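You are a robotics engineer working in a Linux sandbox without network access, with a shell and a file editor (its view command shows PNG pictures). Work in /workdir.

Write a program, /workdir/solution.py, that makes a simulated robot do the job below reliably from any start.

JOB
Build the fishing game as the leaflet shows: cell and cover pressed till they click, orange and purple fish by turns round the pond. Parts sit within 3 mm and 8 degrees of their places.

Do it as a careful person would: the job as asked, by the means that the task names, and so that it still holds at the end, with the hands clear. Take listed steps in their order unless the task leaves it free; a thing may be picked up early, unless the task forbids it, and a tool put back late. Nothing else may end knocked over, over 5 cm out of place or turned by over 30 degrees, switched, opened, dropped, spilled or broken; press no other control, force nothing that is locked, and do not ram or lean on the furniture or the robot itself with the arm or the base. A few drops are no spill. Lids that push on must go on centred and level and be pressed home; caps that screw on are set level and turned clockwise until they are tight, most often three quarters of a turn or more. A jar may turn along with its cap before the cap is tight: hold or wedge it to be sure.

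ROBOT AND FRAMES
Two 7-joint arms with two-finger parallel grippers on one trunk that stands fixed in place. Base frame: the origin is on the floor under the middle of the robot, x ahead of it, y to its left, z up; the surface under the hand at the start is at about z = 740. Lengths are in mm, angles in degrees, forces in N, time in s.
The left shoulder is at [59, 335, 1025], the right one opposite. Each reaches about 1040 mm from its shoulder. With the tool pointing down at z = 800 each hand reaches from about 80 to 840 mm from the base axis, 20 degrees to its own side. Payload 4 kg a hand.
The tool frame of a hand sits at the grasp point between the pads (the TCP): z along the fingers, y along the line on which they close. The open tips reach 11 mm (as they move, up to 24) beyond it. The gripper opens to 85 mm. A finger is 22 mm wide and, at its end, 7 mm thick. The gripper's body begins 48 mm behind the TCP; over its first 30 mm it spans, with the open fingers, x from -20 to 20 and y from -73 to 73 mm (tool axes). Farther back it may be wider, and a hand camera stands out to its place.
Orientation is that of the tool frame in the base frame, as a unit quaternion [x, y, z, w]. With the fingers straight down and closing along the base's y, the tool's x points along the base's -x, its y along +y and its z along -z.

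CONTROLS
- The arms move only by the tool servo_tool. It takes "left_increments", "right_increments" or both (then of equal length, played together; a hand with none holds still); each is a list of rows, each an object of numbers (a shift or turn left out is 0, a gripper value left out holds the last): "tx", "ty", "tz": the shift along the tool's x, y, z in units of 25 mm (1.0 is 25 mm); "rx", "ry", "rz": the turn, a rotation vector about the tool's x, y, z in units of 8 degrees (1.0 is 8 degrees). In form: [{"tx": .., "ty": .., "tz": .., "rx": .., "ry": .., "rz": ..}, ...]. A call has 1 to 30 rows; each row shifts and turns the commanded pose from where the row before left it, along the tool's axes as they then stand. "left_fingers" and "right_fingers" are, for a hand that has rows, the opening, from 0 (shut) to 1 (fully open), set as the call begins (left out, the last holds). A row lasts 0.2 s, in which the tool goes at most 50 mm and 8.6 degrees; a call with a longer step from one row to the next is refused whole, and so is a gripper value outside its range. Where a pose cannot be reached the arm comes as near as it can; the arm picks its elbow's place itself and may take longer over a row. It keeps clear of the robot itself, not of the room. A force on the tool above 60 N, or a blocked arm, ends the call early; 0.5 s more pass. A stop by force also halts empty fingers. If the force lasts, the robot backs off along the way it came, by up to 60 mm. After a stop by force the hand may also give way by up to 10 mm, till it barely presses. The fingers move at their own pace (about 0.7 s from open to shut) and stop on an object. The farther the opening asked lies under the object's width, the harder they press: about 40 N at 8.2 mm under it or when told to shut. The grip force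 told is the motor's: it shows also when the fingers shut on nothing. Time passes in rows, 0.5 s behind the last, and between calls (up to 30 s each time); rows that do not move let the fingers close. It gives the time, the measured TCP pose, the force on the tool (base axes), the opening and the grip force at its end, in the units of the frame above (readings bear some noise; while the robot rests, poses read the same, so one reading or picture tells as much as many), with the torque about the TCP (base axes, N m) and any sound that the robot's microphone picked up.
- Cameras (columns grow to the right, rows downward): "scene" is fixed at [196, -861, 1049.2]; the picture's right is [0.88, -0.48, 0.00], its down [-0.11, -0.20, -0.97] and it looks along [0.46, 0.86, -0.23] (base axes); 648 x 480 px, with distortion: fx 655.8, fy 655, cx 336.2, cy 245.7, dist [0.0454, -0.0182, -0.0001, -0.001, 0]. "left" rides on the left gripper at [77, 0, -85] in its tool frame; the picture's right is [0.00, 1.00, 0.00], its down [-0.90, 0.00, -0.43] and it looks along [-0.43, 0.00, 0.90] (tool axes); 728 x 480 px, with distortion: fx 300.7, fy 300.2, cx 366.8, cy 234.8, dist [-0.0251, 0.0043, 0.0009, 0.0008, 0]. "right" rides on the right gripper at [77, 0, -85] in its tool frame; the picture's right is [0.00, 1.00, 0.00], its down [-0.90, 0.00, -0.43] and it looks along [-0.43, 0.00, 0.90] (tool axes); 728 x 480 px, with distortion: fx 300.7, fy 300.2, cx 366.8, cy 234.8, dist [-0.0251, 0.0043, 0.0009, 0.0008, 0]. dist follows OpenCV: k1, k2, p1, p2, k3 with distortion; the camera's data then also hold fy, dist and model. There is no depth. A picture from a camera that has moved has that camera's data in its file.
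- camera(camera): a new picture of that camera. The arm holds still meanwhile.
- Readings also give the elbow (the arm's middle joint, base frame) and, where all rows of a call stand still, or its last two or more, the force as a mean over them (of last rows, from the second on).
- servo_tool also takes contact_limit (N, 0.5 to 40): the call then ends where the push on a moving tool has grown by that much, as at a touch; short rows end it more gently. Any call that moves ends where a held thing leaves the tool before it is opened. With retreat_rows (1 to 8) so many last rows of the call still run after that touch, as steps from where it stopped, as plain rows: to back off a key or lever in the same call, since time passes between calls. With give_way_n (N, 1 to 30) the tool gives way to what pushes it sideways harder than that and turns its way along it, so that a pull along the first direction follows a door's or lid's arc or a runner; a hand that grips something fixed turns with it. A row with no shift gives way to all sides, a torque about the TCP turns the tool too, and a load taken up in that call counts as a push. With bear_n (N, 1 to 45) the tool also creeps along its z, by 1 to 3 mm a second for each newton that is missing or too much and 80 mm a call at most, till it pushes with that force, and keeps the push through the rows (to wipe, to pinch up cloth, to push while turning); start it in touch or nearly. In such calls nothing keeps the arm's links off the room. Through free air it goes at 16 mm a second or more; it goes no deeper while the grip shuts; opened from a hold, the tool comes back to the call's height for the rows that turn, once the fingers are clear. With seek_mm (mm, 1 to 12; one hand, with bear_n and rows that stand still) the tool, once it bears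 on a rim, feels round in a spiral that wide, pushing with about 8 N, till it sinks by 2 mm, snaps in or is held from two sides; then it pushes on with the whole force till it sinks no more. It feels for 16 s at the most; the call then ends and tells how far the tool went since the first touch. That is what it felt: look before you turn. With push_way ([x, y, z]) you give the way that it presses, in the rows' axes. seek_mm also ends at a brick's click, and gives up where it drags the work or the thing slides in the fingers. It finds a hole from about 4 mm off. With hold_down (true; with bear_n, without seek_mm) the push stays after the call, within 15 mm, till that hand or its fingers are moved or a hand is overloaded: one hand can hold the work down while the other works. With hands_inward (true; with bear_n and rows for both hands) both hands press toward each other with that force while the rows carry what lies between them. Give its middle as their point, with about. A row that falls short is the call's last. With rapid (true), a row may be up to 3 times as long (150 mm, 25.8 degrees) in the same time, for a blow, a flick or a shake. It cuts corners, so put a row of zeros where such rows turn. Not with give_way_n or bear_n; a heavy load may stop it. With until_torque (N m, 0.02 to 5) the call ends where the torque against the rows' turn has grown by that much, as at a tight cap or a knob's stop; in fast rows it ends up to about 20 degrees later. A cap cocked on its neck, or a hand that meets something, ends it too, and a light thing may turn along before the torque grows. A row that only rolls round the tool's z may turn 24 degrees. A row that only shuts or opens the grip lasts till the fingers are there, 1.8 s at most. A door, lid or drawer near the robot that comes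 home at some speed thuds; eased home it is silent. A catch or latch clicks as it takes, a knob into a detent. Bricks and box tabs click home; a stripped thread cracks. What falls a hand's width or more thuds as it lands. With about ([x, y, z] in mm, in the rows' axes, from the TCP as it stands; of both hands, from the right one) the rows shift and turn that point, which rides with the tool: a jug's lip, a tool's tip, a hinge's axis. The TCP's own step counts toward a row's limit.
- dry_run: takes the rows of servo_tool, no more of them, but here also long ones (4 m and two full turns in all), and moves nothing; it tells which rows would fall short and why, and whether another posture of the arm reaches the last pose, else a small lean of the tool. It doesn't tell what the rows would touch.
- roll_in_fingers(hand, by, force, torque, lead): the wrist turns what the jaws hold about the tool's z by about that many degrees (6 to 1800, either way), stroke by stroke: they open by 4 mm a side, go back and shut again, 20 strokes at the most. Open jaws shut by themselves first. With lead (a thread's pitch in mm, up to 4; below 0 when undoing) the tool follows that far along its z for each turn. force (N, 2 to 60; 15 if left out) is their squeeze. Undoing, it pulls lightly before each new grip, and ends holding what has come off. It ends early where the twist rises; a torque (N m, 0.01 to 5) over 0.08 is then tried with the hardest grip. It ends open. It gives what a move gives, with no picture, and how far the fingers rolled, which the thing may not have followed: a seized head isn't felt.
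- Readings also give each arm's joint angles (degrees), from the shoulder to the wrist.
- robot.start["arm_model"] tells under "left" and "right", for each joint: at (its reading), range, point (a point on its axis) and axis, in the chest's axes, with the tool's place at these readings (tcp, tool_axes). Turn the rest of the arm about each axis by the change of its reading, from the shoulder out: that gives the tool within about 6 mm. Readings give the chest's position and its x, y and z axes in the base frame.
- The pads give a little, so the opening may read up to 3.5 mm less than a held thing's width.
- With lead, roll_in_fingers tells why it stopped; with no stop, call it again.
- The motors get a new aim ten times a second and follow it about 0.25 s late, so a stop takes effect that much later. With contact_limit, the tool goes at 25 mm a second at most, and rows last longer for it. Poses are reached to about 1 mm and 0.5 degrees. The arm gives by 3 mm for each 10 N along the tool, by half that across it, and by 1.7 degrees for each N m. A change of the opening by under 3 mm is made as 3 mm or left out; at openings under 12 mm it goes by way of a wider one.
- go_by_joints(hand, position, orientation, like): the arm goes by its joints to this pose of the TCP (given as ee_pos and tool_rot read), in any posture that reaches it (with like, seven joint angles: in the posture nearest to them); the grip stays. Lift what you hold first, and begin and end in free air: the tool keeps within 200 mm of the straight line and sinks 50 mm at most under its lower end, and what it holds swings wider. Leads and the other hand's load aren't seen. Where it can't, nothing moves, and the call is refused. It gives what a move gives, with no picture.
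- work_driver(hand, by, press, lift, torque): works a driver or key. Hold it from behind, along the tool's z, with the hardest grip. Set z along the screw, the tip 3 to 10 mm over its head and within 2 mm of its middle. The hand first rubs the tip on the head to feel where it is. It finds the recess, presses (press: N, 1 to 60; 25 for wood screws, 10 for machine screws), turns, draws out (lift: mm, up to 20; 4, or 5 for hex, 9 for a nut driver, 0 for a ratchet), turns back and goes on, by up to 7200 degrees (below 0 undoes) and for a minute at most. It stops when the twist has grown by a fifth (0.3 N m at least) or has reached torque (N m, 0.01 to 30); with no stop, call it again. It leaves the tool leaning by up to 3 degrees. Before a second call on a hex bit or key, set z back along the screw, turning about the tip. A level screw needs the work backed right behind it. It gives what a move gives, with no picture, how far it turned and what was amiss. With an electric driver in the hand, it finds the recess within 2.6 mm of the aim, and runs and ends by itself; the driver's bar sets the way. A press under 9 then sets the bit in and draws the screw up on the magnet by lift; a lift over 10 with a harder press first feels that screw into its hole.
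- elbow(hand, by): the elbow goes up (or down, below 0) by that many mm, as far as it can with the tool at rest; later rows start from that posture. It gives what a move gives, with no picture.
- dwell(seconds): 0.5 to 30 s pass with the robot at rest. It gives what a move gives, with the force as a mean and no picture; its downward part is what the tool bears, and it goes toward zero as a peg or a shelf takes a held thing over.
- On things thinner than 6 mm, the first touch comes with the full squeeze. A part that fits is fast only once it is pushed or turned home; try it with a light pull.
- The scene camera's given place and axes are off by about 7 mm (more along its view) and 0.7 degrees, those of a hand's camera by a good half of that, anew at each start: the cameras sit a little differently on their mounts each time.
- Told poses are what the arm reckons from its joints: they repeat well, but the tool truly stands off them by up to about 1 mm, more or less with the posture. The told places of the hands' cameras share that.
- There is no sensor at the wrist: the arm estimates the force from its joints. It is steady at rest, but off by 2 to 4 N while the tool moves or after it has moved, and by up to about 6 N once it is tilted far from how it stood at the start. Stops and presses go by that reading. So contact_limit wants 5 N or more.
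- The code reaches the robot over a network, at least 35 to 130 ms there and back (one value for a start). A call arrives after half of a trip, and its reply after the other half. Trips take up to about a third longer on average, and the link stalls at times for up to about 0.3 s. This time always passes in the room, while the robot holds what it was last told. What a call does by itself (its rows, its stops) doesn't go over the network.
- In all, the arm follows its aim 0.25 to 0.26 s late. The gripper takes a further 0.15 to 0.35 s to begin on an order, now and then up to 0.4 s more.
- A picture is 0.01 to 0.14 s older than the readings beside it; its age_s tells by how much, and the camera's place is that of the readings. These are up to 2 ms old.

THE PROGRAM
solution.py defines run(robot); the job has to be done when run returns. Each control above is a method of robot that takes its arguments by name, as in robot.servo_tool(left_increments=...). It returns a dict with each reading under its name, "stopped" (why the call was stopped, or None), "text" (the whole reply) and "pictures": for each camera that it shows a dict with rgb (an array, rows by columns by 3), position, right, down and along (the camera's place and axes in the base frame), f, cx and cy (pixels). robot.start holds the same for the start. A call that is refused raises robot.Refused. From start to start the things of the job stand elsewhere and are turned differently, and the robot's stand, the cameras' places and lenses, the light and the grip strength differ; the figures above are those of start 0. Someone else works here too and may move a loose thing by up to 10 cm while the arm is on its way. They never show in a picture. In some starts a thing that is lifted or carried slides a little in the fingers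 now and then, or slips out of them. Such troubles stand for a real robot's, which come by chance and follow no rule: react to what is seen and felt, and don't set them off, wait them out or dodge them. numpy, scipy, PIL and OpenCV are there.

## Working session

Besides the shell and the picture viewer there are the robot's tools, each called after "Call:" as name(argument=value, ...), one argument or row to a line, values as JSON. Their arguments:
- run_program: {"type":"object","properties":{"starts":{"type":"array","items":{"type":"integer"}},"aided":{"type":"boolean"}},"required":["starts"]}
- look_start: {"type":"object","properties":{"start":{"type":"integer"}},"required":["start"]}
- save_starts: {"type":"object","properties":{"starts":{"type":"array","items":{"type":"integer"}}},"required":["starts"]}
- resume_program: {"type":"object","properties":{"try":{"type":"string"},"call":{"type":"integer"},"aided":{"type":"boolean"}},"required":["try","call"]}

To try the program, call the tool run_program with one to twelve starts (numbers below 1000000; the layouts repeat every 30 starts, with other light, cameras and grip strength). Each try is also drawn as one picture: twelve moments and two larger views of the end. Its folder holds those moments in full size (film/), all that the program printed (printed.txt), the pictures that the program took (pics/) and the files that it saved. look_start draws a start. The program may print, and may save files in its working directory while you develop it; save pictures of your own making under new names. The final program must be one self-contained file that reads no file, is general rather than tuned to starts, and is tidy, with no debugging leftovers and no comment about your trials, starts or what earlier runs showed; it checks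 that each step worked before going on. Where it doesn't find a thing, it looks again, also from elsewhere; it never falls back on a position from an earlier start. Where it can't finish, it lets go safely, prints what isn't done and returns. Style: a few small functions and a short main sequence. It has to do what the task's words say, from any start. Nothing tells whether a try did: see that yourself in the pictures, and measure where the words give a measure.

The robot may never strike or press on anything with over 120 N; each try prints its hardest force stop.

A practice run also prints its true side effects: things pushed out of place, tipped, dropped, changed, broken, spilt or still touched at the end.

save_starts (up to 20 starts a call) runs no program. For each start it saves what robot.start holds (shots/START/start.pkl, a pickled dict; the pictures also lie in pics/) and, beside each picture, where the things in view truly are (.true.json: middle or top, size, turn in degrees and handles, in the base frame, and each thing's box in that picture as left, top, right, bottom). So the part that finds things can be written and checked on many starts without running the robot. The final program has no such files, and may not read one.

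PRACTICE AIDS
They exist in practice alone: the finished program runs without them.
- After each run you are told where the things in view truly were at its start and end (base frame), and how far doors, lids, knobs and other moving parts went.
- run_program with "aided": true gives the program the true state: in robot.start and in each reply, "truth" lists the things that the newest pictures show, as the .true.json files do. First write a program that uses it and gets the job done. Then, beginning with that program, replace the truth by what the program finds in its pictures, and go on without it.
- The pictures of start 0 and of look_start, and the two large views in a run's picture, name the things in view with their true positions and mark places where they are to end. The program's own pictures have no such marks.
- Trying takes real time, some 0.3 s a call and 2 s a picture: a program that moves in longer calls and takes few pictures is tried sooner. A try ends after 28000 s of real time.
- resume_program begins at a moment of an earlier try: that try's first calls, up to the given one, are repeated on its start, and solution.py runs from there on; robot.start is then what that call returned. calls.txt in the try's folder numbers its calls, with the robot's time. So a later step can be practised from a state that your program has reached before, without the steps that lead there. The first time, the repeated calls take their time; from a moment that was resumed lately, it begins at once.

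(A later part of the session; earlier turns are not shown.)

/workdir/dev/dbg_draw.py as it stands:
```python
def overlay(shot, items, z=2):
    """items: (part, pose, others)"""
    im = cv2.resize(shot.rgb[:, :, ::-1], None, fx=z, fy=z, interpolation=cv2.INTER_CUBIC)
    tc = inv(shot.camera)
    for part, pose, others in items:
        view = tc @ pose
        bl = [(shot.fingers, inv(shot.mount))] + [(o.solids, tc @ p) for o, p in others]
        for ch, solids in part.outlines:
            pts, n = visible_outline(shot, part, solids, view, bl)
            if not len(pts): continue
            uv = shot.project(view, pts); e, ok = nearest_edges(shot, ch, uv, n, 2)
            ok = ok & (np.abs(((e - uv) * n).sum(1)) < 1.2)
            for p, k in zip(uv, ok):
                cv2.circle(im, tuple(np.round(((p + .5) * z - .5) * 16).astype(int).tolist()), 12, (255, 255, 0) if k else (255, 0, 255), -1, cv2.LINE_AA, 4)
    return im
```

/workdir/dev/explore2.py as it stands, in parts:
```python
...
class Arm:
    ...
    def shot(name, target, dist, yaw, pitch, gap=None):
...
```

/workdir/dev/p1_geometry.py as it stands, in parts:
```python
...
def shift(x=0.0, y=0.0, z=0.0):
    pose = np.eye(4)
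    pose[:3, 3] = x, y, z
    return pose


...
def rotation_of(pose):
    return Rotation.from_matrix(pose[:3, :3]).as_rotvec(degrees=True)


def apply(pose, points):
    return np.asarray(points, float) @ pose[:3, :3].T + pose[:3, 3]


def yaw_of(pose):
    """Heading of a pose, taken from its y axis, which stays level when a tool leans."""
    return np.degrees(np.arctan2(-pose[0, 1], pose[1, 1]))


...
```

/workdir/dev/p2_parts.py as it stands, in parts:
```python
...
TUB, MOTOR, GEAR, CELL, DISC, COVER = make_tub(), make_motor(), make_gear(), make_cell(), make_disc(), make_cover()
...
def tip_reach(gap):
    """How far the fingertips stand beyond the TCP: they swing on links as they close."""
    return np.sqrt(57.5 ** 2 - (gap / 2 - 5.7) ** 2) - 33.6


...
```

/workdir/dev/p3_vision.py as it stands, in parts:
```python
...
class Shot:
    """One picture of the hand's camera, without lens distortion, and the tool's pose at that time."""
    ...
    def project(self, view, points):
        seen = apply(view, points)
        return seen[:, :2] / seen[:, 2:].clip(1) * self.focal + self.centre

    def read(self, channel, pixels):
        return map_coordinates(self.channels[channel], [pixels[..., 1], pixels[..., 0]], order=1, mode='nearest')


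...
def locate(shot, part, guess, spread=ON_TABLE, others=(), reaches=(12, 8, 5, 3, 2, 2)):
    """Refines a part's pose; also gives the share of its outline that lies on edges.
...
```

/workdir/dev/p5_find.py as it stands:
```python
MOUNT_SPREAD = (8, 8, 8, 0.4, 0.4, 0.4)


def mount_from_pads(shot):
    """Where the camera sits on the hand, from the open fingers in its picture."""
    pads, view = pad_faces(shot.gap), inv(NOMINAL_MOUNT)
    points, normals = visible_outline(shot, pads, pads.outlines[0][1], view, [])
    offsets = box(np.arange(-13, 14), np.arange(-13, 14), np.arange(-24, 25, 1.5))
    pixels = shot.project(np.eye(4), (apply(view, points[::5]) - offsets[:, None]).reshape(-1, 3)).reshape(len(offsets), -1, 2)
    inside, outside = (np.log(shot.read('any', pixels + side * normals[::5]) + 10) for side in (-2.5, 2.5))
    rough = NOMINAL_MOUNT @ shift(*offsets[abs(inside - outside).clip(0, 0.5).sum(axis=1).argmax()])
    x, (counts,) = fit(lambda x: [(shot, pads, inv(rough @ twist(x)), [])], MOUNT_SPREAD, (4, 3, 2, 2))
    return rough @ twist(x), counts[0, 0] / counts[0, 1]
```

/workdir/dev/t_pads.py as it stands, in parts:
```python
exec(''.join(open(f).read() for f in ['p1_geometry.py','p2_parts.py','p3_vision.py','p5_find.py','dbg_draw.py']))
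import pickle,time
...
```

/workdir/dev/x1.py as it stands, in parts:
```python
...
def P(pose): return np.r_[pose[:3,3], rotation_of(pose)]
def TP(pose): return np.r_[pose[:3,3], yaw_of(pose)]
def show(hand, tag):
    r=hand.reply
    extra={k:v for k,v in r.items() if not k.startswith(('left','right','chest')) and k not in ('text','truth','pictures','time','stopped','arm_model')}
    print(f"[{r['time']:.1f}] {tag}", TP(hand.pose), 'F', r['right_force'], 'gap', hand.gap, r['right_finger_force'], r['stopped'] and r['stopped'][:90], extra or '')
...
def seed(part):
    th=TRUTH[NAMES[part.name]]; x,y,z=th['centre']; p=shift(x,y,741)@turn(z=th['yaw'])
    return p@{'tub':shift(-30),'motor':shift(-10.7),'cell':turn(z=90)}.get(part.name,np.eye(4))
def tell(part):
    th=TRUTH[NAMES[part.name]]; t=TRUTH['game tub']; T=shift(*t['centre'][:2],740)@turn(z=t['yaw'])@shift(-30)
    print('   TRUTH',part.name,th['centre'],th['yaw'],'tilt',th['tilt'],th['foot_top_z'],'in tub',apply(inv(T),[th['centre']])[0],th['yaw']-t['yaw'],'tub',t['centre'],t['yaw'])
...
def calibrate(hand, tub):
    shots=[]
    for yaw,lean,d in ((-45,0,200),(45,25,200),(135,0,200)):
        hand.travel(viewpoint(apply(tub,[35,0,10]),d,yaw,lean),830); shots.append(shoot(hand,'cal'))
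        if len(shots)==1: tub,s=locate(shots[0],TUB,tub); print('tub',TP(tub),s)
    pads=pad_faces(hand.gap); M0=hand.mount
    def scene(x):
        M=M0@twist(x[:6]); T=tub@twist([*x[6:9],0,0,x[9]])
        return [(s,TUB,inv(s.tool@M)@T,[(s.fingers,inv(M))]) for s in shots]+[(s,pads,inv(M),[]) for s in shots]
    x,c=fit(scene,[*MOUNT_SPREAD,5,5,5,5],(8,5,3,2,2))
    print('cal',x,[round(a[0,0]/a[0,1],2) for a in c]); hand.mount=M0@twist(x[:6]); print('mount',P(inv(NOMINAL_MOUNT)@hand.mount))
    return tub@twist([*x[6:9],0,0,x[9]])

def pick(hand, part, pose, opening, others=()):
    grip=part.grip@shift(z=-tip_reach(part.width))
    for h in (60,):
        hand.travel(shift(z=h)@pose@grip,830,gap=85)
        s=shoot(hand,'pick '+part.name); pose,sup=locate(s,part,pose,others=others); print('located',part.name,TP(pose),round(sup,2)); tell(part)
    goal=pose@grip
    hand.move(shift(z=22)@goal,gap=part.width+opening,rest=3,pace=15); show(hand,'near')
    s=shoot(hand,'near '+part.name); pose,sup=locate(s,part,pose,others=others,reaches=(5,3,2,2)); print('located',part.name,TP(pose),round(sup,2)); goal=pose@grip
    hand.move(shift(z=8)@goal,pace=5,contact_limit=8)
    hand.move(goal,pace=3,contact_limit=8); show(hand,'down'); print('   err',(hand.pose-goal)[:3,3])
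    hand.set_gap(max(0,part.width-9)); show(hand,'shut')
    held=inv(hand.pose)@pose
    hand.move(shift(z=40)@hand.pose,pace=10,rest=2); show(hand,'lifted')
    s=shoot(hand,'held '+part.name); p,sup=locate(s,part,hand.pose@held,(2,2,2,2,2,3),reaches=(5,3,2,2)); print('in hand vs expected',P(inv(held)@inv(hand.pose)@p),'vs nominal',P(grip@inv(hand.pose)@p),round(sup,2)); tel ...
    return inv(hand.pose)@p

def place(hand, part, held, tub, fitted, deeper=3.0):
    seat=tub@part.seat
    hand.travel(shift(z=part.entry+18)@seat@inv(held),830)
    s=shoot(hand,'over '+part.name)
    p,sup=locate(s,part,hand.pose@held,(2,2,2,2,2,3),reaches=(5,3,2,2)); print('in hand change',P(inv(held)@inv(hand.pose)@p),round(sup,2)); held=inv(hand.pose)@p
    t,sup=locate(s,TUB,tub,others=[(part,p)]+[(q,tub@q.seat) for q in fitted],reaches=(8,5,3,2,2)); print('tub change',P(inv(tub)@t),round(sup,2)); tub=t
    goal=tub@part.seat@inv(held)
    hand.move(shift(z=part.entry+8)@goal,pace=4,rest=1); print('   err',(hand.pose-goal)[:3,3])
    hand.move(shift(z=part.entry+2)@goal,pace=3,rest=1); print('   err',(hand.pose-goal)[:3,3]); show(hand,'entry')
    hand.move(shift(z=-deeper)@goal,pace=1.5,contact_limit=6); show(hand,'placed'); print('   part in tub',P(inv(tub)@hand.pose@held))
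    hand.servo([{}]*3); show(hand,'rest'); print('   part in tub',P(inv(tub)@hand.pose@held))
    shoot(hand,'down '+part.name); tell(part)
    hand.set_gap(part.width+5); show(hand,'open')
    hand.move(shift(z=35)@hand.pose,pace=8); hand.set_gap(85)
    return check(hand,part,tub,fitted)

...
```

```bash
cd /workdir; cut -c1-220 runs/007_start0/printed.txt | head -130
```

```text
pads [ 0.13  0.39  0.35  0.01 -0.12 -0.19] 0.975
[14.8] flip [ 560.1  -300.   1050.4     0.11] F [1.7, -1.3, -2.1] gap 85.2 0.1 None 
tub [ 577.65 -104.75  740.79 -107.95] 0.9557522123893806
cal [ 0.06  0.02 -0.04  0.01 -0.04 -0.    0.05 -0.07  0.    0.  ] [np.float64(0.95), np.float64(0.01), np.float64(0.0), np.float64(0.98), np.float64(0.97), np.float64(0.99)]
mount [ 0.2   0.41  0.31  0.02 -0.16 -0.19]
tub [ 577.56 -104.78  740.79 -107.95]
   TRUTH tub [513.0, -60.0, 755.0] -106.0 tilt 0 [740.0, 770.0] in tub [30.  0. 15.] 0.0 tub [513.0, -60.0, 755.0] -106.0
located motor [ 484.09 -290.07  740.78  -22.07] 0.9
   TRUTH motor [494.0, -293.0, 748.0] -22.0 tilt 0 [740.0, 755.0] in tub [259.21  45.96   8.  ] 84.0 tub [513.0, -60.0, 755.0] -106.0
[32.6] near [ 484.1  -290.2   797.7    68.08] F [1.4, -1.0, -0.4] gap 34.8 0.0 None 
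located motor [ 484.03 -290.18  741.11  -22.59] 0.94
[35.2] down [ 484.1  -290.6   777.     67.16] F [2.9, -0.8, -1.3] gap 34.8 0.0 None 
   err [ 0.07 -0.42  1.06]
[37.5] shut [ 484.1  -290.6   777.1    67.16] F [3.0, -1.2, -0.8] gap 25.2 39.2 None 
[39.5] lifted [ 483.6  -290.3   816.7    67.16] F [0.8, 0.6, -3.3] gap 25.2 39.4 None 
in hand vs expected [ 0.5  -0.47  0.79 -0.9  -0.01 -0.09] vs nominal [ 0.28 -0.11 -0.37 -0.9  -0.02  0.17] 0.85
   TRUTH motor [494.0, -293.0, 787.0] -23.0 tilt 0 [779.0, 795.0] in tub [259.21  45.96  47.  ] 83.0 tub [513.0, -60.0, 755.0] -106.0
in hand change [-0.08 -0.33  0.56  0.14  0.43  0.19] 0.84
tub change [ 1.81  0.55 -0.    0.   -0.    0.06] 0.01
   err [ 0.06 -0.15 18.48]
   err [ 0.16 -0.45 11.68]
[44.9] entry [ 524.6  -189.7   793.1    71.61] F [0.0, -2.5, 0.0] gap 25.2 39.0 None 
[48.0] placed [ 525.1  -189.3   776.9    72.18] F [0.5, -1.5, 4.1] gap 25.2 39.5 None 
   part in tub [ 94.85 -23.91   1.49  -0.01  -0.4   90.42]
[49.2] rest [ 525.2  -189.2   776.9    72.02] F [0.8, -1.4, 4.0] gap 25.2 39.6 None 
   part in tub [ 94.73 -23.84   1.49  -0.01  -0.4   90.26]
   TRUTH motor [536.0, -191.0, 748.0] -18.0 tilt 1 [740.0, 756.0] in tub [149.59  58.22   8.  ] 88.0 tub [513.0, -60.0, 755.0] -106.0
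[51.8] open [ 525.2  -189.1   776.9    72.02] F [1.4, -0.9, -0.2] gap 29.6 0.0 None 
   TRUTH motor [536.0, -191.0, 748.0] -18.0 tilt 0 [740.0, 755.0] in tub [149.59  58.22   8.  ] 88.0 tub [513.0, -60.0, 755.0] -106.0
tub change [ 0.92 -6.21 -0.01 -0.   -0.    4.06] 0.04
SEATED motor [-0.06  2.71 -4.36 -0.08  1.85 -3.37] 0.86
located gear [ 496.63 -359.4   741.05 -103.87] 0.84
   TRUTH gear [497.0, -359.0, 747.0] -84.0 tilt 0 [740.0, 754.0] in tub [321.83  67.04   7.  ] 22.0 tub [513.0, -60.0, 755.0] -106.0
[62.3] near [ 498.7  -360.    796.    -14.01] F [2.1, 0.1, 1.1] gap 21.6 0.0 None 
located gear [ 496.27 -359.12  741.4  -104.62] 0.63
[64.9] down [ 497.2  -359.8   774.3   -14.93] F [0.0, 0.1, -0.9] gap 21.6 0.0 None 
   err [-1.   -0.17 -0.5 ]
[67.2] shut [ 497.9  -360.    774.4   -14.93] F [0.5, -0.2, -0.9] gap 9.2 40.0 None 
[69.2] lifted [ 498.2  -360.2   814.8   -14.93] F [0.8, 0.4, -0.4] gap 9.2 39.9 None 
in hand vs expected [ 0.5  -0.15  0.66 -1.1  -0.26  0.1 ] vs nominal [ 0.17 -0.19  1.07 -1.53 -0.43  0.41] 0.69
   TRUTH gear [497.0, -360.0, 788.0] -84.0 tilt 2 [780.0, 796.0] in tub [322.79  67.31  48.  ] 22.0 tub [513.0, -60.0, 755.0] -106.0
in hand change [-0.1  -0.4   0.02 -1.22  0.07  0.02] 0.72
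tub change [-0.82  1.09  0.   -0.    0.   -2.4 ] 0.05
   err [-0.57  0.1  19.64]
   err [ 0.63 -0.2  13.54]
[75.1] entry [ 552.1  -181.6   797.7   -17.01] F [1.4, 0.3, -0.6] gap 9.2 39.4 None 
[78.6] placed [ 551.9  -181.1   778.9   -16.45] F [0.6, 0.1, -0.7] gap 9.2 39.9 None 
   part in tub [78.64  0.39  5.74  0.11 -0.09  0.2 ]
[79.8] rest [ 551.9  -181.    778.9   -16.45] F [0.5, 0.1, -0.7] gap 9.2 39.8 None 
   part in tub [78.55  0.37  5.74  0.11 -0.09  0.2 ]
   TRUTH gear [552.0, -181.0, 752.0] -86.0 tilt 3 [744.0, 760.0] in tub [135.56  70.84  12.  ] 20.0 tub [513.0, -60.0, 755.0] -106.0
[82.0] open [ 551.9  -181.    778.9   -16.45] F [0.5, 0.1, -0.6] gap 15.2 0.0 None 
   TRUTH gear [553.0, -181.0, 747.0] -84.0 tilt 0 [740.0, 754.0] in tub [135.29  71.8    7.  ] 22.0 tub [513.0, -60.0, 755.0] -106.0
tub change [-5.81 -0.26  0.   -0.    0.   -0.06] 0.04
SEATED gear [ 0.31 -0.19 -0.26 -1.18  0.49  0.01] 0.19
located cell [ 665.15 -439.29  740.5   -25.38] 0.87
   TRUTH cell [666.0, -439.0, 747.0] -115.0 tilt 0 [740.0, 754.0] in tub [352.15 251.54   7.  ] -9.0 tub [513.0, -60.0, 755.0] -106.0
[92.0] near [ 664.9  -439.1   791.2   -25.41] F [0.6, -0.5, -0.8] gap 26.0 0.1 None 
located cell [ 665.68 -439.52  740.33  -25.41] 0.9
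[94.6] down [ 665.8  -438.7   770.    -25.29] F [0.9, -0.7, -0.4] gap 26.0 0.1 None 
   err [0.12 0.82 0.79]
[96.7] shut [ 665.7  -438.7   769.9   -25.29] F [1.0, -1.2, 0.0] gap 14.4 36.2 None 
[98.5] lifted [ 665.1  -438.7   809.5   -25.29] F [2.3, -0.4, -1.3] gap 14.4 36.1 None 
in hand vs expected [ 0.53  0.68 -0.54 -0.17 -0.73  0.11] vs nominal [ 1.04 -0.03 -1.22 -0.1  -1.06 -0.  ] 0.87
   TRUTH cell [665.0, -439.0, 787.0] -115.0 tilt 0 [780.0, 794.0] in tub [352.42 250.58  47.  ] -9.0 tub [513.0, -60.0, 755.0] -106.0
in hand change [-0.09  0.02  0.04 -0.02  0.1  -0.13] 0.95
tub change [ 8.99  2.08 -0.    0.    0.   -1.96] 0.05
   err [ 0.55 -0.12 19.96]
   err [-0.45 -0.12 13.86]
[105.0] entry [ 537.8  -220.5   791.    -17.95] F [1.2, -0.3, -1.2] gap 14.4 36.1 None 
[107.4] placed [ 538.4  -220.2   777.8   -18.42] F [0.8, -1.0, -1.8] gap 14.4 36.5 None 
   part in tub [116.87   2.04   6.96  -0.11   0.01  89.7 ]
[108.6] rest [ 538.5  -220.6   778.3   -18.42] F [0.6, -1.4, -1.6] gap 14.4 35.8 None 
   part in tub [117.22   2.26   7.46  -0.11   0.01  89.7 ]
   TRUTH cell [539.0, -221.0, 756.0] -108.0 tilt 1 [748.0, 763.0] in tub [177.6   69.37  16.  ] -2.0 tub [513.0, -60.0, 755.0] -106.0
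[110.9] open [ 538.5  -220.6   778.3   -18.42] F [0.7, -1.5, -1.4] gap 19.2 0.0 None 
   TRUTH cell [538.0, -221.0, 747.0] -108.0 tilt 0 [740.0, 754.0] in tub [177.87  68.41   7.  ] -2.0 tub [513.0, -60.0, 755.0] -106.0
tub change [-3.63  0.33 -0.    0.    0.   -0.1 ] 0.04
SEATED cell [-0.93 -3.66 -6.62  0.88  0.93 -0.08] 0.92
[120.8] touch [ 539.9  -217.1   782.7   -18.42] F [1.1, -0.1, -0.2] gap 0.0 30.2 None 
   over goal [-0.05 -0.03 -1.98]
[123.1] bear 8 [ 540.6  -216.6   778.1   -18.42] F [-1.4, 0.2, 9.2] gap 0.0 30.5 None 
   over goal [ 0.65  0.47 -6.58]
[125.3] bear 12 [ 540.9  -215.5   778.2   -18.42] F [-2.5, 0.7, 12.0] gap 0.0 29.9 None 
   over goal [ 0.95  1.57 -6.48]
[127.5] bear 16 [ 540.8 -215.7  778.2  -18.3] F [-3.3, 0.7, 15.5] gap 0.0 30.2 None 
   over goal [ 0.85  1.37 -6.48]
[129.8] bear 20 [ 542.5  -210.2   777.2   -18.19] F [-1.4, 6.9, 20.9] gap 0.0 30.3 None 
   over goal [ 2.55  6.87 -7.48]
[132.1] bear 25 [ 542.5  -210.2   777.2   -18.19] F [-2.3, 6.6, 25.0] gap 0.0 30.2 None 
   over goal [ 2.55  6.87 -7.48]
[134.3] bear 30 [ 542.5  -210.2   777.1   -18.19] F [-3.4, 6.1, 29.2] gap 0.0 30.0 None 
   over goal [ 2.55  6.87 -7.58]
   TRUTH cell [540.0, -216.0, 747.0] -108.0 tilt 38 [737.0, 758.0] in tub [172.51  68.95   7.  ] -2.0 tub [513.0, -60.0, 755.0] -106.0
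tub change [ 0.88  0.47 -0.    0.    0.   -0.24] 0.06
SEATED cell [-1.01  2.15 -5.66 -0.69  1.59  0.09] 0.88
located disc [581.86 128.05 740.56 -90.34] 1.0
   TRUTH disc [582.0, 128.0, 754.0] -90.0 tilt 0 [740.0, 768.0] in tub [-169.74   14.51   14.  ] 16.0 tub [513.0, -60.0, 755.0] -106.0
[144.5] near [582.3  128.1  797.1   -0.46] F [-0.1, 0.4, -0.2] gap 36.4 0.1 None 
located disc [581.9  127.77 740.76 -90.32] 1.0
[147.2] down [581.   127.6  773.3   -0.11] F [-0.2, -0.4, -1.6] gap 36.4 0.1 None 
   err [-0.94 -0.17 -1.12]
[149.3] shut [581.4  127.7  774.    -0.11] F [-0.2, -1.5, -0.1] gap 22.0 33.2 None 
[151.4] lifted [581.3  128.3  813.7   -0.11] F [-0.9, -2.1, -1.7] gap 22.0 33.3 None 
in hand vs expected [ 0.14 -0.02  0.16 -0.29  0.02  0.04] vs nominal [ 0.01  0.62  0.58 -0.13  0.13 -0.16] 0.95
   TRUTH disc [582.0, 128.0, 794.0] -90.0 tilt 0 [780.0, 808.0] in tub [-169.74   14.51   54.  ] 16.0 tub [513.0, -60.0, 755.0] -106.0
in hand change [ 0.01 -0.   -0.03 -0.09 -0.04 -0.01] 0.94
tub change [ 0.01 -0.71 -0.    0.   -0.    0.4 ] 0.05
   err [-0.29  0.21 27.02]
   err [ 0.11  0.51 20.82]
[157.7] entry [ 573.8  -105.3   805.7   -18.06] F [1.2, -0.3, -2.4] gap 22.0 33.8 None 
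[160.6] placed [ 574.2  -105.3   794.1   -17.95] F [1.6, -1.4, -1.1] gap 22.0 33.6 stopped in row 11 (right hand): the force on the tool changed by as much as was asked; the {'stopped in row 11 (right hand)': "the force 
   part in tub [-0.66  0.4  20.22  0.14  0.03  0.07]
[161.9] rest [ 574.2  -105.2   794.1   -17.95] F [1.6, -1.3, -1.4] gap 22.0 34.0 None 
   part in tub [-0.75  0.37 20.22  0.14  0.03  0.07]
   TRUTH disc [575.0, -106.0, 774.0] -108.0 tilt 0 [760.0, 788.0] in tub [57.13 72.28 34.  ] -2.0 tub [513.0, -60.0, 755.0] -106.0
[164.1] open [ 574.2  -105.2   794.1   -17.95] F [1.6, -1.2, -1.3] gap 26.8 0.1 None 
   TRUTH disc [577.0, -107.0, 769.0] -109.0 tilt 14 [735.0, 803.0] in tub [57.54 74.48 29.  ] -3.0 tub [513.0, -60.0, 755.0] -106.0
tub change [ 3.11 -3.12  0.    0.    0.    3.32] 0.04
SEATED disc [ -4.06   2.65   4.9  -12.55   6.3   -3.21] 0.99
located cover [ 672.66 -318.75  741.24  -92.45] 1.0
   TRUTH cover [673.0, -319.0, 750.0] -92.0 tilt 0 [740.0, 760.0] in tub [234.86 225.19  10.  ] 14.0 tub [513.0, -60.0, 755.0] -106.0
[173.7] near [ 673.8  -318.5   794.2    -2.29] F [2.0, -0.9, -0.6] gap 73.2 0.2 None 
located cover [ 672.89 -318.61  741.43  -92.44] 1.0
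[176.3] down [ 672.8  -318.5   771.6    -2.64] F [1.1, 0.2, -1.1] gap 73.2 0.0 None 
   err [-0.1   0.11 -0.64]
[178.6] shut [ 672.9  -318.6   771.9    -2.64] F [1.2, 0.1, -1.0] gap 59.1 39.0 None 
[180.4] lifted [ 672.7  -318.4   812.     -2.64] F [0.6, -0.2, -3.0] gap 59.1 39.3 None 
in hand vs expected [ 0.06  0.26  0.31 -0.32 -0.19  0.11] vs nominal [ 0.01  0.31  0.65 -0.23 -0.08  0.31] 1.0
   TRUTH cover [673.0, -318.0, 790.0] -92.0 tilt 0 [780.0, 800.0] in tub [233.9  224.92  50.  ] 14.0 tub [513.0, -60.0, 755.0] -106.0
```

View /workdir/runs/007_start0/film.png

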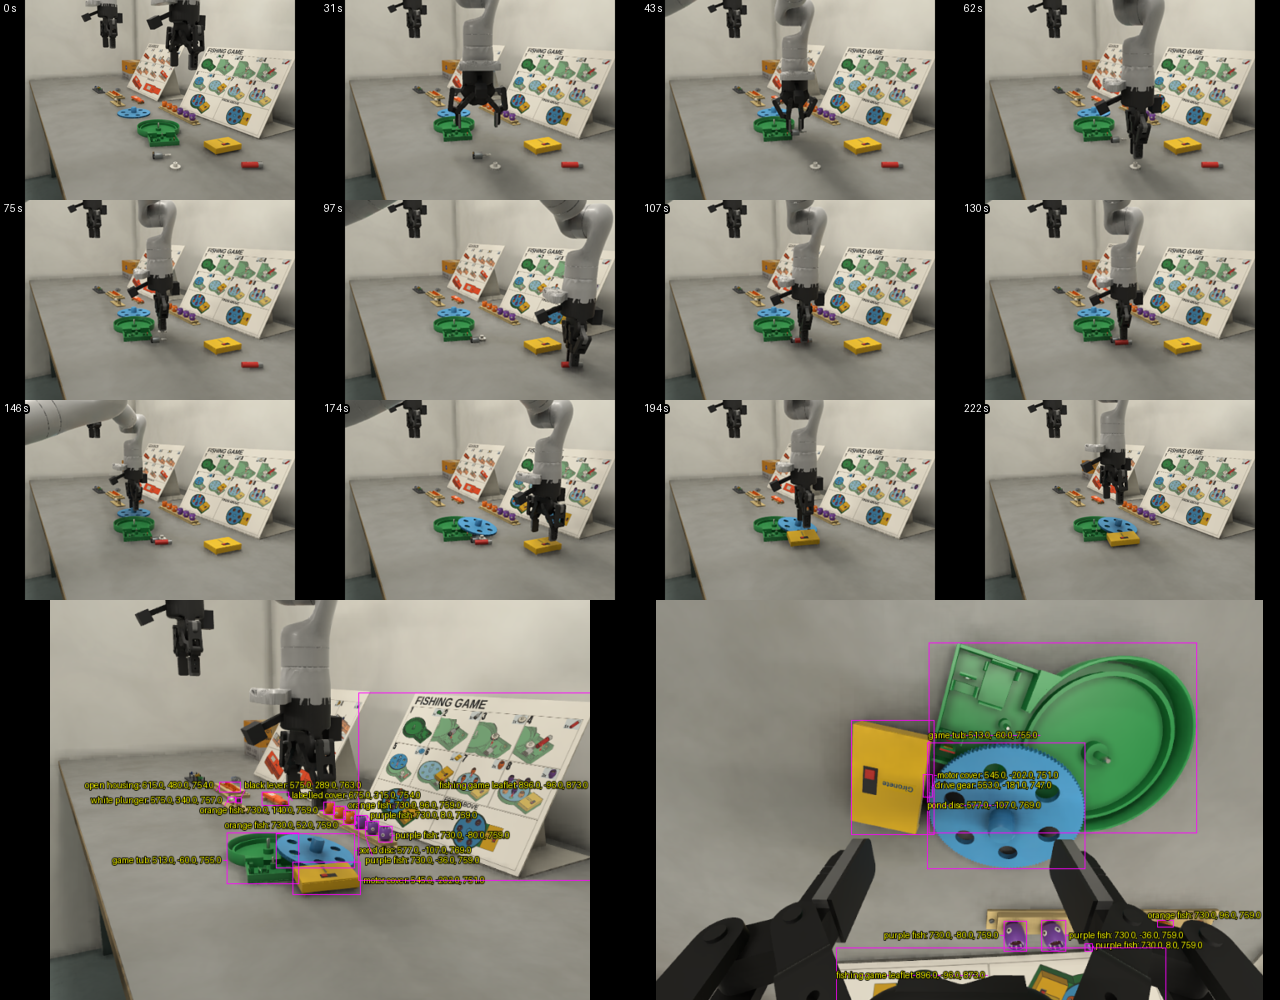

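```bash
cd /workdir/dev; python - <<'EOF'
s=open('x1.py').read()
s=s.replace("""        if len(shots)==1: tub,s=locate(shots[0],TUB,tub); print('tub',TP(tub),s)
""","""        t,s=locate(shots[-1],TUB,tub); print('tub',TP(t),s)
        if s<0.5: return calibrate(hand,seed(TUB))
        if len(shots)==1: tub=t
""")
s=s.replace("and k not in ('text'","and not k.startswith('stopped') and k not in ('text'")
s=s.replace("""print('tub change',P(inv(tub)@t),round(sup,2)); tub=t
    goal""","""print('tub change',P(inv(tub)@t),round(sup,2)); tub=t
    if sup<0.4: return place(hand,part,held,seed(TUB),fitted,deeper)
    goal""")
s=s.replace("""others=others); print('located',part.name,TP(pose),round(sup,2)); tell(part)
""","""others=others); print('located',part.name,TP(pose),round(sup,2)); tell(part)
        if sup<0.4: return pick(hand,part,seed(part),opening)
""")
open('x1.py','w').write(s)
EOF
cat p1_geometry.py p2_parts.py p3_vision.py p4_hand.py p5_find.py x1.py > ../solution.py; cd ..; python -c "import solution"
```

```text
(no output)
```

Call:
run_program(
  starts=[0],
  aided=true,
)

```text
start 0: the program ran to its end; ended at 222 s after 136 calls; force stops 0; side effects: none; picture: runs/008_start0/film.png
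truly, at the start (base frame, mm): game tub middle [569.0, -133.0, 755.0], turned -108.0 degrees; game motor middle [494.0, -293.0, 748.0], turned -22.0 degrees; drive gear middle [497.0, -359.0, 747.0], turned -84.0 degrees; pond disc middle [582.0, 128.0, 754.0], turned -90.0 degrees; orange fish middle [730.0, 140.0, 759.0], turned -140.0 degrees; purple fish middle [730.0, 8.0, 759.0], turned -115.0 degrees; orange fish middle [730.0, 96.0, 759.0], turned -90.0 degrees; purple fish middle [730.0, -36.0, 759.0], turned -65.0 degrees; orange fish middle [730.0, 52.0, 759.0], turned -40.0 degrees; purple fish middle [730.0, -80.0, 759.0], turned -15.0 degrees; red cell middle [666.0, -439.0, 747.0], turned -115.0 degrees; motor cover middle [673.0, -319.0, 750.0], turned -92.0 degrees; black lever middle [575.0, 289.0, 763.0], turned -90.0 degrees; white plunger middle [575.0, 340.0, 757.0], turned 90.0 degrees; labelled cover middle [675.0, 315.0, 754.0], turned -90.0 degrees; fishing game leaflet middle [896.0, -96.0, 873.0], turned -85.0 degrees
truly, at the end (base frame, mm): game tub middle [572.0, -132.0, 755.0], turned -107.0 degrees; drive gear middle [558.0, -179.0, 759.0], turned -78.0 degrees; pond disc middle [580.0, -103.0, 766.0], turned -107.0 degrees; orange fish middle [730.0, 140.0, 759.0], turned -140.0 degrees; purple fish middle [730.0, 8.0, 759.0], turned -115.0 degrees; orange fish middle [730.0, 96.0, 759.0], turned -90.0 degrees; purple fish middle [730.0, -36.0, 759.0], turned -65.0 degrees; orange fish middle [730.0, 52.0, 759.0], turned -40.0 degrees; purple fish middle [730.0, -80.0, 759.0], turned -15.0 degrees; motor cover middle [551.0, -200.0, 760.0], turned -107.0 degrees; black lever middle [575.0, 289.0, 763.0], turned -90.0 degrees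; white plunger middle [575.0, 340.0, 757.0], turned 90.0 degrees; fishing game leaflet middle [896.0, -96.0, 873.0], turned -85.0 degrees; labelled cover middle [675.0, 315.0, 754.0], turned -90.0 degrees; open housing middle [615.0, 480.0, 754.0], turned -90.0 degrees
vs expected [ 0.63  0.29  0.15  0.07 -0.41  0.02] vs nominal [ 0.21  0.09 -0.56 -0.28 -0.77  0.07] 1.0
   TRUTH cover [674.0, -319.0, 789.0] -92.0 tilt 0 [779.0, 800.0] in tub [178.71 153.17  49.  ] 15.0 tub [571.0, -132.0, 755.0] -107.0
in hand change [ 0.02  0.07 -0.06 -0.15  0.01 -0.04] 0.92
tub change [ 0.08  0.32 -0.29  0.01 -0.01 -0.08] 1.0
   err [ 0.42 -0.08 14.61]
   err [0.32 0.22 8.71]
[185.6] entry [ 549.7  -199.6   791.4   -17.13] F [0.7, -1.2, -2.0] gap 58.8 39.3 None 
[187.9] placed [ 549.6 -200.   784.5  -17.6] F [0.4, -0.5, -1.0] gap 58.8 39.4 stopped in row 8 (right hand): the force on the tool changed by as much as was asked; the  
   part in tub [100.7    0.35  12.21   0.16   0.03  -0.39]
[189.1] rest [ 549.5 -200.   784.5  -17.6] F [0.3, -0.6, -1.3] gap 58.8 39.3 None 
   part in tub [100.73   0.25  12.21   0.16   0.03  -0.39]
   TRUTH cover [550.0, -200.0, 761.0] -108.0 tilt 0 [751.0, 772.0] in tub [101.17  -0.2   21.  ] -1.0 tub [571.0, -132.0, 755.0] -107.0
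[191.4] open [ 549.5 -199.9  784.5  -17.6] F [0.2, -0.6, -1.9] gap 64.0 0.2 None 
   TRUTH cover [550.0, -200.0, 761.0] -108.0 tilt 0 [751.0, 771.0] in tub [101.17  -0.2   21.  ] -1.0 tub [571.0, -132.0, 755.0] -107.0
tub change [ 0.13  0.26 -0.07  0.01 -0.01 -0.02] 1.0
SEATED cover [-1.17 -5.71  9.36 -3.61 -0.36 -0.63] 0.66
[201.5] touch [ 551.5  -195.6   795.2   -17.14] F [-1.4, -1.0, -0.3] gap 0.0 29.9 stopped in row 9 (right hand): the force on the tool changed by as much as was asked; the  
   over goal [0.32 0.52 1.97]
[203.8] bear 8 [ 551.8  -195.5   794.8   -16.91] F [-2.5, -0.6, 8.0] gap 0.0 29.9 None 
   over goal [0.62 0.62 1.57]
[206.0] bear 12 [ 551.9  -195.5   794.7   -16.91] F [-3.6, -1.0, 11.8] gap 0.0 30.4 None 
   over goal [0.72 0.62 1.47]
[208.3] bear 16 [ 552.2 -195.3  794.4  -16.8] F [-5.1, -1.7, 17.2] gap 0.0 30.0 None 
   over goal [1.02 0.82 1.17]
[210.5] bear 20 [ 551.9  -195.5   793.5   -16.91] F [-5.5, -1.7, 19.7] gap 0.0 30.1 None {'heard': 'snap'}
   over goal [0.72 0.62 0.27]
[212.8] bear 25 [ 552.2  -195.4   793.5   -16.91] F [-5.4, -2.6, 23.4] gap 0.0 29.8 None 
   over goal [1.02 0.72 0.27]
[215.0] bear 30 [ 552.8 -195.4  793.2  -16.8] F [-7.5, -3.5, 30.6] gap 0.0 29.9 None 
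   over goal [ 1.62  0.72 -0.03]
   TRUTH cover [551.0, -200.0, 760.0] -107.0 tilt 0 [750.0, 770.0] in tub [101.17  -0.2   20.  ] 0.0 tub [572.0, -132.0, 755.0] -107.0
tub change [-0.69  0.69  0.02  0.01 -0.01  0.17] 1.0
SEATED cover [ 0.05 -0.36  0.8  -0.11 -0.29 -0.09] 1.0
```

```bash
cd /workdir; cut -c1-200 runs/008_start0/printed.txt | grep -v -e '^located' -e '\] near' -e '\] shut' -e '\] lifted' -e '\] down'
```

```text
pads [ 0.13  0.39  0.35  0.01 -0.12 -0.19] 0.975
[14.8] flip [ 560.1  -300.   1050.4     0.11] F [1.7, -1.3, -2.1] gap 85.2 0.1 None 
tub [ 577.65 -104.75  740.79 -107.95] 0.9557522123893806
tub [ 577.61 -105.5   740.35 -108.15] 1.0
tub [ 578.23 -105.77  740.57 -108.27] 0.9957627118644068
cal [ 0.1  -0.37  0.09 -0.23 -0.06 -0.01  0.43  0.45 -0.   -0.23] [np.float64(0.93), np.float64(1.0), np.float64(1.0), np.float64(0.99), np.float64(0.99), np.float64(0.98)]
mount [ 0.23  0.02  0.43 -0.22 -0.18 -0.2 ]
tub [ 577.94 -105.3   740.79 -108.19]
   TRUTH tub [569.0, -133.0, 755.0] -108.0 tilt 0 [740.0, 770.0] in tub [30.  0. 15.] 0.0 tub [569.0, -133.0, 755.0] -108.0
   TRUTH motor [494.0, -293.0, 748.0] -22.0 tilt 0 [740.0, 755.0] in tub [205.35 -21.89   8.  ] 86.0 tub [569.0, -133.0, 755.0] -108.0
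   err [-0.37  0.05 -0.27]
in hand vs expected [ 0.01 -0.71  0.73 -0.73  0.24  0.42] vs nominal [ 0.15 -0.71  0.8  -0.89  0.62  0.4 ] 0.86
   TRUTH motor [495.0, -294.0, 787.0] -22.0 tilt 0 [780.0, 795.0] in tub [205.99 -20.63  47.  ] 86.0 tub [569.0, -133.0, 755.0] -108.0
in hand change [-0.39 -0.95  1.34 -0.04  1.67  1.09] 0.88
tub change [-0.03  0.06  0.18 -0.    0.01  0.06] 1.0
   err [-0.48  0.18 18.49]
   err [ 0.72  0.08 11.79]
[45.1] entry [ 525.1 -186.3  791.4   70.6] F [-0.1, -1.9, -0.7] gap 25.2 33.1 None 
[47.6] placed [ 524.3 -186.3  783.    70.6] F [0.9, 0.1, 0.2] gap 25.2 33.0 stopped in row 9 (right hand): the force on the tool changed by as much as was asked; the  
   part in tub [ 94.83 -24.69   9.4    0.1   -0.21  90.22]
[48.8] rest [ 524.4  -186.3   783.     70.51] F [1.0, 0.3, -0.1] gap 25.2 33.6 None 
   part in tub [ 94.8  -24.59   9.4    0.1   -0.2   90.12]
   TRUTH motor [536.0, -189.0, 755.0] -19.0 tilt 2 [747.0, 764.0] in tub [ 94.96 -13.59  15.  ] 90.0 tub [570.0, -132.0, 755.0] -109.0
[51.0] open [ 524.4  -186.3   783.     69.94] F [1.3, 0.2, -0.7] gap 29.2 0.1 None 
   TRUTH motor [535.0, -189.0, 754.0] -20.0 tilt 0 [747.0, 762.0] in tub [ 95.29 -14.54  14.  ] 89.0 tub [570.0, -132.0, 755.0] -109.0
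tub change [-1.5   0.99 -0.13 -0.    0.01 -0.61] 1.0
SEATED motor [-0.49 -1.06  2.72  0.09  1.16 -0.65] 0.84
   TRUTH gear [497.0, -359.0, 747.0] -84.0 tilt 0 [740.0, 754.0] in tub [268.4    4.88   7.  ] 25.0 tub [570.0, -132.0, 755.0] -109.0
   err [ 0.64 -0.29  0.05]
in hand vs expected [ 0.15 -0.02  0.3  -0.73 -0.22  0.11] vs nominal [ 0.15 -0.49  0.43 -0.48 -0.28  0.09] 0.71
   TRUTH gear [497.0, -360.0, 788.0] -85.0 tilt 1 [780.0, 795.0] in tub [269.34   5.21  48.  ] 24.0 tub [570.0, -132.0, 755.0] -109.0
in hand change [-0.    0.11  0.74  2.02 -0.18 -0.16] 0.67
tub change [ 0.04 -0.2  -0.03  0.   -0.02  0.02] 1.0
   err [ 0.7  -0.27 19.56]
   err [-0.1  -0.87 14.16]
[74.1] entry [ 556.8  -181.    798.1   -18.76] F [2.0, -0.4, 0.2] gap 9.6 40.0 None 
[77.1] placed [ 556.5  -180.    786.3   -18.65] F [1.6, -0.5, 0.1] gap 9.6 39.9 stopped in row 12 (right hand): the force on the tool changed by as much as was asked; the 
   part in tub [79.01 -0.37 13.36  0.09 -0.02  0.01]
[78.3] rest [ 556.7  -180.    786.3   -18.65] F [1.7, -0.5, -0.1] gap 9.6 39.9 None 
   part in tub [78.88 -0.13 13.35  0.18  0.11  0.  ]
   TRUTH gear [554.0, -179.0, 759.0] -79.0 tilt 1 [752.0, 766.0] in tub [79.64 -0.69 19.  ] 29.0 tub [570.0, -132.0, 755.0] -108.0
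[80.5] open [ 556.7  -180.    786.4   -18.64] F [2.1, -0.9, -0.7] gap 15.6 0.1 None 
   TRUTH gear [554.0, -179.0, 759.0] -80.0 tilt 0 [752.0, 766.0] in tub [79.64 -0.69 19.  ] 28.0 tub [570.0, -132.0, 755.0] -108.0
tub change [ 0.3   0.05  0.06  0.   -0.01  0.31] 1.0
SEATED gear [-0.14 -2.32  5.54  1.52  0.4   0.33] 0.91
   TRUTH cell [666.0, -439.0, 747.0] -115.0 tilt 0 [740.0, 754.0] in tub [292.31 186.17   7.  ] -7.0 tub [570.0, -132.0, 755.0] -108.0
   err [ 0.1  -0.44  0.03]
in hand vs expected [ 0.22 -0.21 -0.79 -0.01 -0.64  0.34] vs nominal [-0.37  0.03 -0.82  0.19 -0.47  0.04] 0.89
   TRUTH cell [665.0, -439.0, 787.0] -115.0 tilt 0 [780.0, 795.0] in tub [292.62 185.22  47.  ] -7.0 tub [570.0, -132.0, 755.0] -108.0
in hand change [-0.9  -0.14  1.11 -0.09  1.09 -0.05] 0.94
tub change [ 0.06  0.27  0.03 -0.01 -0.01 -0.06] 1.0
   err [ 0.09  0.71 20.27]
   err [ 0.09 -0.39 13.77]
[103.4] entry [ 545.3 -216.8  789.6  -18.3] F [2.3, -0.8, -0.7] gap 14.4 31.6 None 
[106.1] placed [ 545.8  -216.7   780.7   -18.76] F [1.2, -0.4, -1.1] gap 14.4 31.5 stopped in row 9 (right hand): the force on the tool changed by as much as was asked; the  
   part in tub [117.14   2.71  11.17   0.09  -0.11  89.7 ]
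[107.3] rest [ 545.8  -216.7   780.7   -18.76] F [1.0, -0.5, -1.3] gap 14.4 31.5 None 
   part in tub [117.14   2.71  11.17   0.09  -0.11  89.7 ]
   TRUTH cell [545.0, -217.0, 758.0] -109.0 tilt 1 [751.0, 766.0] in tub [117.35   1.61  18.  ] -2.0 tub [569.0, -133.0, 755.0] -107.0
[109.5] open [ 545.8  -216.7   780.7   -18.76] F [1.2, -0.5, -1.4] gap 19.2 0.0 None 
   TRUTH cell [545.0, -217.0, 758.0] -109.0 tilt 1 [751.0, 766.0] in tub [117.35   1.61  18.  ] -2.0 tub [569.0, -133.0, 755.0] -107.0
tub change [ 0.33 -0.61  0.12 -0.01  0.    0.96] 1.0
SEATED cell [-1.09  0.21  6.75  0.47  2.22 -1.39] 0.88
[119.7] touch [ 546.   -216.5   789.2   -17.25] F [0.0, -1.5, -1.1] gap 0.0 30.2 stopped in row 9 (right hand): the force on the tool changed by as much as was asked; the  
   over goal [0.57 0.45 4.26]
[121.9] bear 8 [ 546.4  -216.4   784.8   -17.25] F [-1.3, -1.9, 8.4] gap 0.0 30.0 None {'heard': 'snap'}
   over goal [ 0.97  0.55 -0.14]
[124.2] bear 12 [ 546.5  -216.6   784.6   -17.72] F [-1.3, -2.6, 11.6] gap 0.0 30.0 None 
   over goal [ 1.07  0.35 -0.34]
[126.4] bear 16 [ 546.7  -216.5   784.4   -17.72] F [-2.9, -3.1, 17.3] gap 0.0 29.7 None 
   over goal [ 1.27  0.45 -0.54]
[128.7] bear 20 [ 546.8  -216.5   784.7   -17.61] F [-3.5, -3.4, 19.3] gap 0.0 30.3 None 
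   over goal [ 1.37  0.45 -0.24]
[130.9] bear 25 [ 547.2  -216.4   784.6   -17.61] F [-4.7, -3.9, 24.7] gap 0.0 30.1 None 
   over goal [ 1.77  0.55 -0.34]
[133.2] bear 30 [ 547.7 -216.2  784.6  -17.6] F [-5.3, -5.1, 30.3] gap 0.0 30.4 None 
   over goal [ 2.27  0.75 -0.34]
   TRUTH cell [547.0, -216.0, 754.0] -108.0 tilt 1 [747.0, 761.0] in tub [117.35   1.61  14.  ] -1.0 tub [571.0, -132.0, 755.0] -107.0
tub change [-0.96  0.45 -0.14 -0.01  0.01  0.31] 1.0
SEATED cell [-0.22 -0.09  2.15 -1.03  6.93 -1.06] 0.8
   TRUTH disc [582.0, 128.0, 754.0] -90.0 tilt 0 [740.0, 768.0] in tub [-221.86  -65.5    14.  ] 17.0 tub [571.0, -132.0, 755.0] -107.0
   err [-0.17 -0.08  0.24]
in hand vs expected [ 0.24  0.16  0.31 -0.01 -0.15  0.14] vs nominal [ 0.02  0.61 -0.22  0.3   0.07  0.03] 0.94
   TRUTH disc [582.0, 128.0, 794.0] -90.0 tilt 0 [780.0, 808.0] in tub [-221.86  -65.5    54.  ] 17.0 tub [571.0, -132.0, 755.0] -107.0
in hand change [ 0.01  0.    0.03 -0.1  -0.03 -0.02] 0.93
tub change [ 0.   -0.56  0.14  0.01 -0.    0.19] 1.0
   err [-0.27 -0.51 26.73]
   err [ 0.33  0.69 20.73]
[156.0] entry [ 578.8  -102.9   806.6   -17.13] F [1.3, 0.2, -2.0] gap 22.0 39.3 None 
[160.2] placed [ 578.6  -102.7   786.9   -17.14] F [1.8, 1.0, -2.1] gap 22.0 39.3 stopped in row 18 (right hand): the force on the tool changed by as much as was asked; the 
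   part in tub [-0.83 -0.05 12.03  0.14 -0.09 -0.11]
[161.4] rest [ 578.6  -102.7   786.9   -17.14] F [1.8, 1.1, -2.0] gap 22.0 39.1 None 
   part in tub [-0.89 -0.13 12.03  0.01  0.   -0.11]
   TRUTH disc [579.0, -103.0, 766.0] -107.0 tilt 0 [752.0, 780.0] in tub [-0.07 -0.83 26.  ] 0.0 tub [571.0, -132.0, 755.0] -107.0
[163.4] open [ 578.7  -102.7   786.9   -17.14] F [2.0, 1.3, -2.2] gap 26.8 0.1 None 
   TRUTH disc [579.0, -103.0, 766.0] -107.0 tilt 0 [752.0, 780.0] in tub [-0.07 -0.83 26.  ] 0.0 tub [571.0, -132.0, 755.0] -107.0
tub change [-0.38  0.23  0.14  0.01  0.   -0.08] 0.99
SEATED disc [-0.32 -0.43  1.31  0.06 -0.01 -0.05] 0.98
   TRUTH cover [673.0, -319.0, 750.0] -92.0 tilt 0 [740.0, 760.0] in tub [179.01 152.22  10.  ] 15.0 tub [571.0, -132.0, 755.0] -107.0
   err [-0.22 -0.62  0.22]
in hand vs expected [ 0.63  0.29  0.15  0.07 -0.41  0.02] vs nominal [ 0.21  0.09 -0.56 -0.28 -0.77  0.07] 1.0
   TRUTH cover [674.0, -319.0, 789.0] -92.0 tilt 0 [779.0, 800.0] in tub [178.71 153.17  49.  ] 15.0 tub [571.0, -132.0, 755.0] -107.0
in hand change [ 0.02  0.07 -0.06 -0.15  0.01 -0.04] 0.92
tub change [ 0.08  0.32 -0.29  0.01 -0.01 -0.08] 1.0
   err [ 0.42 -0.08 14.61]
   err [0.32 0.22 8.71]
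[185.6] entry [ 549.7  -199.6   791.4   -17.13] F [0.7, -1.2, -2.0] gap 58.8 39.3 None 
[187.9] placed [ 549.6 -200.   784.5  -17.6] F [0.4, -0.5, -1.0] gap 58.8 39.4 stopped in row 8 (right hand): the force on the tool changed by as much as was asked; the  
   part in tub [100.7    0.35  12.21   0.16   0.03  -0.39]
[189.1] rest [ 549.5 -200.   784.5  -17.6] F [0.3, -0.6, -1.3] gap 58.8 39.3 None 
   part in tub [100.73   0.25  12.21   0.16   0.03  -0.39]
   TRUTH cover [550.0, -200.0, 761.0] -108.0 tilt 0 [751.0, 772.0] in tub [101.17  -0.2   21.  ] -1.0 tub [571.0, -132.0, 755.0] -107.0
[191.4] open [ 549.5 -199.9  784.5  -17.6] F [0.2, -0.6, -1.9] gap 64.0 0.2 None 
   TRUTH cover [550.0, -200.0, 761.0] -108.0 tilt 0 [751.0, 771.0] in tub [101.17  -0.2   21.  ] -1.0 tub [571.0, -132.0, 755.0] -107.0
tub change [ 0.13  0.26 -0.07  0.01 -0.01 -0.02] 1.0
SEATED cover [-1.17 -5.71  9.36 -3.61 -0.36 -0.63] 0.66
[201.5] touch [ 551.5  -195.6   795.2   -17.14] F [-1.4, -1.0, -0.3] gap 0.0 29.9 stopped in row 9 (right hand): the force on the tool changed by as much as was asked; the  
   over goal [0.32 0.52 1.97]
[203.8] bear 8 [ 551.8  -195.5   794.8   -16.91] F [-2.5, -0.6, 8.0] gap 0.0 29.9 None 
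   over goal [0.62 0.62 1.57]
[206.0] bear 12 [ 551.9  -195.5   794.7   -16.91] F [-3.6, -1.0, 11.8] gap 0.0 30.4 None 
   over goal [0.72 0.62 1.47]
[208.3] bear 16 [ 552.2 -195.3  794.4  -16.8] F [-5.1, -1.7, 17.2] gap 0.0 30.0 None 
   over goal [1.02 0.82 1.17]
[210.5] bear 20 [ 551.9  -195.5   793.5   -16.91] F [-5.5, -1.7, 19.7] gap 0.0 30.1 None {'heard': 'snap'}
   over goal [0.72 0.62 0.27]
[212.8] bear 25 [ 552.2  -195.4   793.5   -16.91] F [-5.4, -2.6, 23.4] gap 0.0 29.8 None 
   over goal [1.02 0.72 0.27]
[215.0] bear 30 [ 552.8 -195.4  793.2  -16.8] F [-7.5, -3.5, 30.6] gap 0.0 29.9 None 
   over goal [ 1.62  0.72 -0.03]
   TRUTH cover [551.0, -200.0, 760.0] -107.0 tilt 0 [750.0, 770.0] in tub [101.17  -0.2   20.  ] 0.0 tub [572.0, -132.0, 755.0] -107.0
tub change [-0.69  0.69  0.02  0.01 -0.01  0.17] 1.0
SEATED cover [ 0.05 -0.36  0.8  -0.11 -0.29 -0.09] 1.0
```

```bash
cd /workdir/dev; cat > lib.py <<'EOF'
import pickle,time,json,glob,sys,os
exec(''.join(open('/workdir/dev/'+f).read() for f in ['p1_geometry.py','p2_parts.py','p3_vision.py','p4_hand.py','p5_find.py','dbg_draw.py']))
np.set_printoptions(precision=2, suppress=True, linewidth=170)
def P(pose): return np.r_[pose[:3,3], rotation_of(pose)]
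def TP(pose): return np.r_[pose[:3,3], yaw_of(pose)]
def load(run):
    f=glob.glob('/workdir/runs/%s*/log.pkl'%run)[0]
    return [(e[0],Shot(e[1],e[2],e[3],e[4]),*e[5:]) for e in pickle.load(open(f,'rb'))]
def crop(shot,point,half=60,z=4,items=()):
    im=overlay(shot,items,z); u,v=(shot.project(inv(shot.camera),[point])[0]*z).astype(int)
    im=cv2.copyMakeBorder(im,*[half*z]*4,cv2.BORDER_CONSTANT); u=np.clip(u,0,im.shape[1]-2*half*z); v=np.clip(v,0,im.shape[0]-2*half*z)
    return im[v:v+2*half*z,u:u+2*half*z].copy()
def sheet(ims,cols,name='a'):
    ims=list(ims)+[np.zeros_like(ims[0])]*(-len(ims)%cols)
    cv2.imwrite('/workdir/v/%s.png'%name,np.vstack([np.hstack(ims[i:i+cols]) for i in range(0,len(ims),cols)]))
def label(im,t): cv2.putText(im,t,(3,14),0,.45,(0,255,255),1); return im
EOF
cat > t1.py <<'EOF'
exec(open('lib.py').read())
L=load('008'); print([e[0] for e in L])
ims=[]
for part in (MOTOR,GEAR,CELL):
    for tag in ('held','over','down'):
        s=[e[1] for e in L if e[0]==tag+' '+part.name][0]
        g=s.tool@shift(z=tip_reach(part.width))@inv(part.grip)
        p,sup=locate(s,part,g,(2,2,2,2,2,3),reaches=(5,3,2,2)); print(part.name,tag,P(inv(g)@p),sup)
        ims.append(label(crop(s,apply(p,[0,0,8]),55,4,[(part,p,[])]),tag))
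sheet(ims,3)
EOF
python t1.py
```

```text
['start', 'cal', 'cal', 'cal', 'pick motor', 'near motor', 'held motor', 'over motor', 'down motor', 'after motor', 'pick gear', 'near gear', 'held gear', 'over gear', 'down gear', 'after gear', 'pick cell', 'near cell', 'held cell', 'over cell', 'down cell', 'after cell', 'after cell', 'pick disc', 'near disc', 'held disc', 'over disc', 'down disc', 'after disc', 'pick cover', 'near cover', 'held cover', 'over cover', 'down cover', 'after cover', 'after cover', 'end']
motor held [ 0.16 -0.69  0.78 -0.87  0.57  0.38] 0.8644859813084113
motor over [-0.01 -1.25  1.61 -0.84  1.4   0.85] 0.8721461187214612
motor down [-0.32 -1.79  2.65 -0.43  2.71  1.43] 0.8353909465020576
gear held [ 0.13 -0.43  0.33 -0.51 -0.25  0.11] 0.7096774193548387
gear over [ 0.09 -0.46  1.28  1.59 -0.26 -0.11] 0.6881720430107527
gear down [ 0.2  -0.49  1.13  1.42 -0.41 -0.06] 0.6989247311827957
cell held [-0.33  0.   -0.88 -0.05 -0.56  0.05] 0.8932038834951457
cell over [-1.39 -0.14  0.42 -0.07  0.83 -0.03] 0.9519230769230769
cell down [ 0.09  0.07 -0.94  0.01 -0.46 -0.4 ] 0.7352941176470589
```

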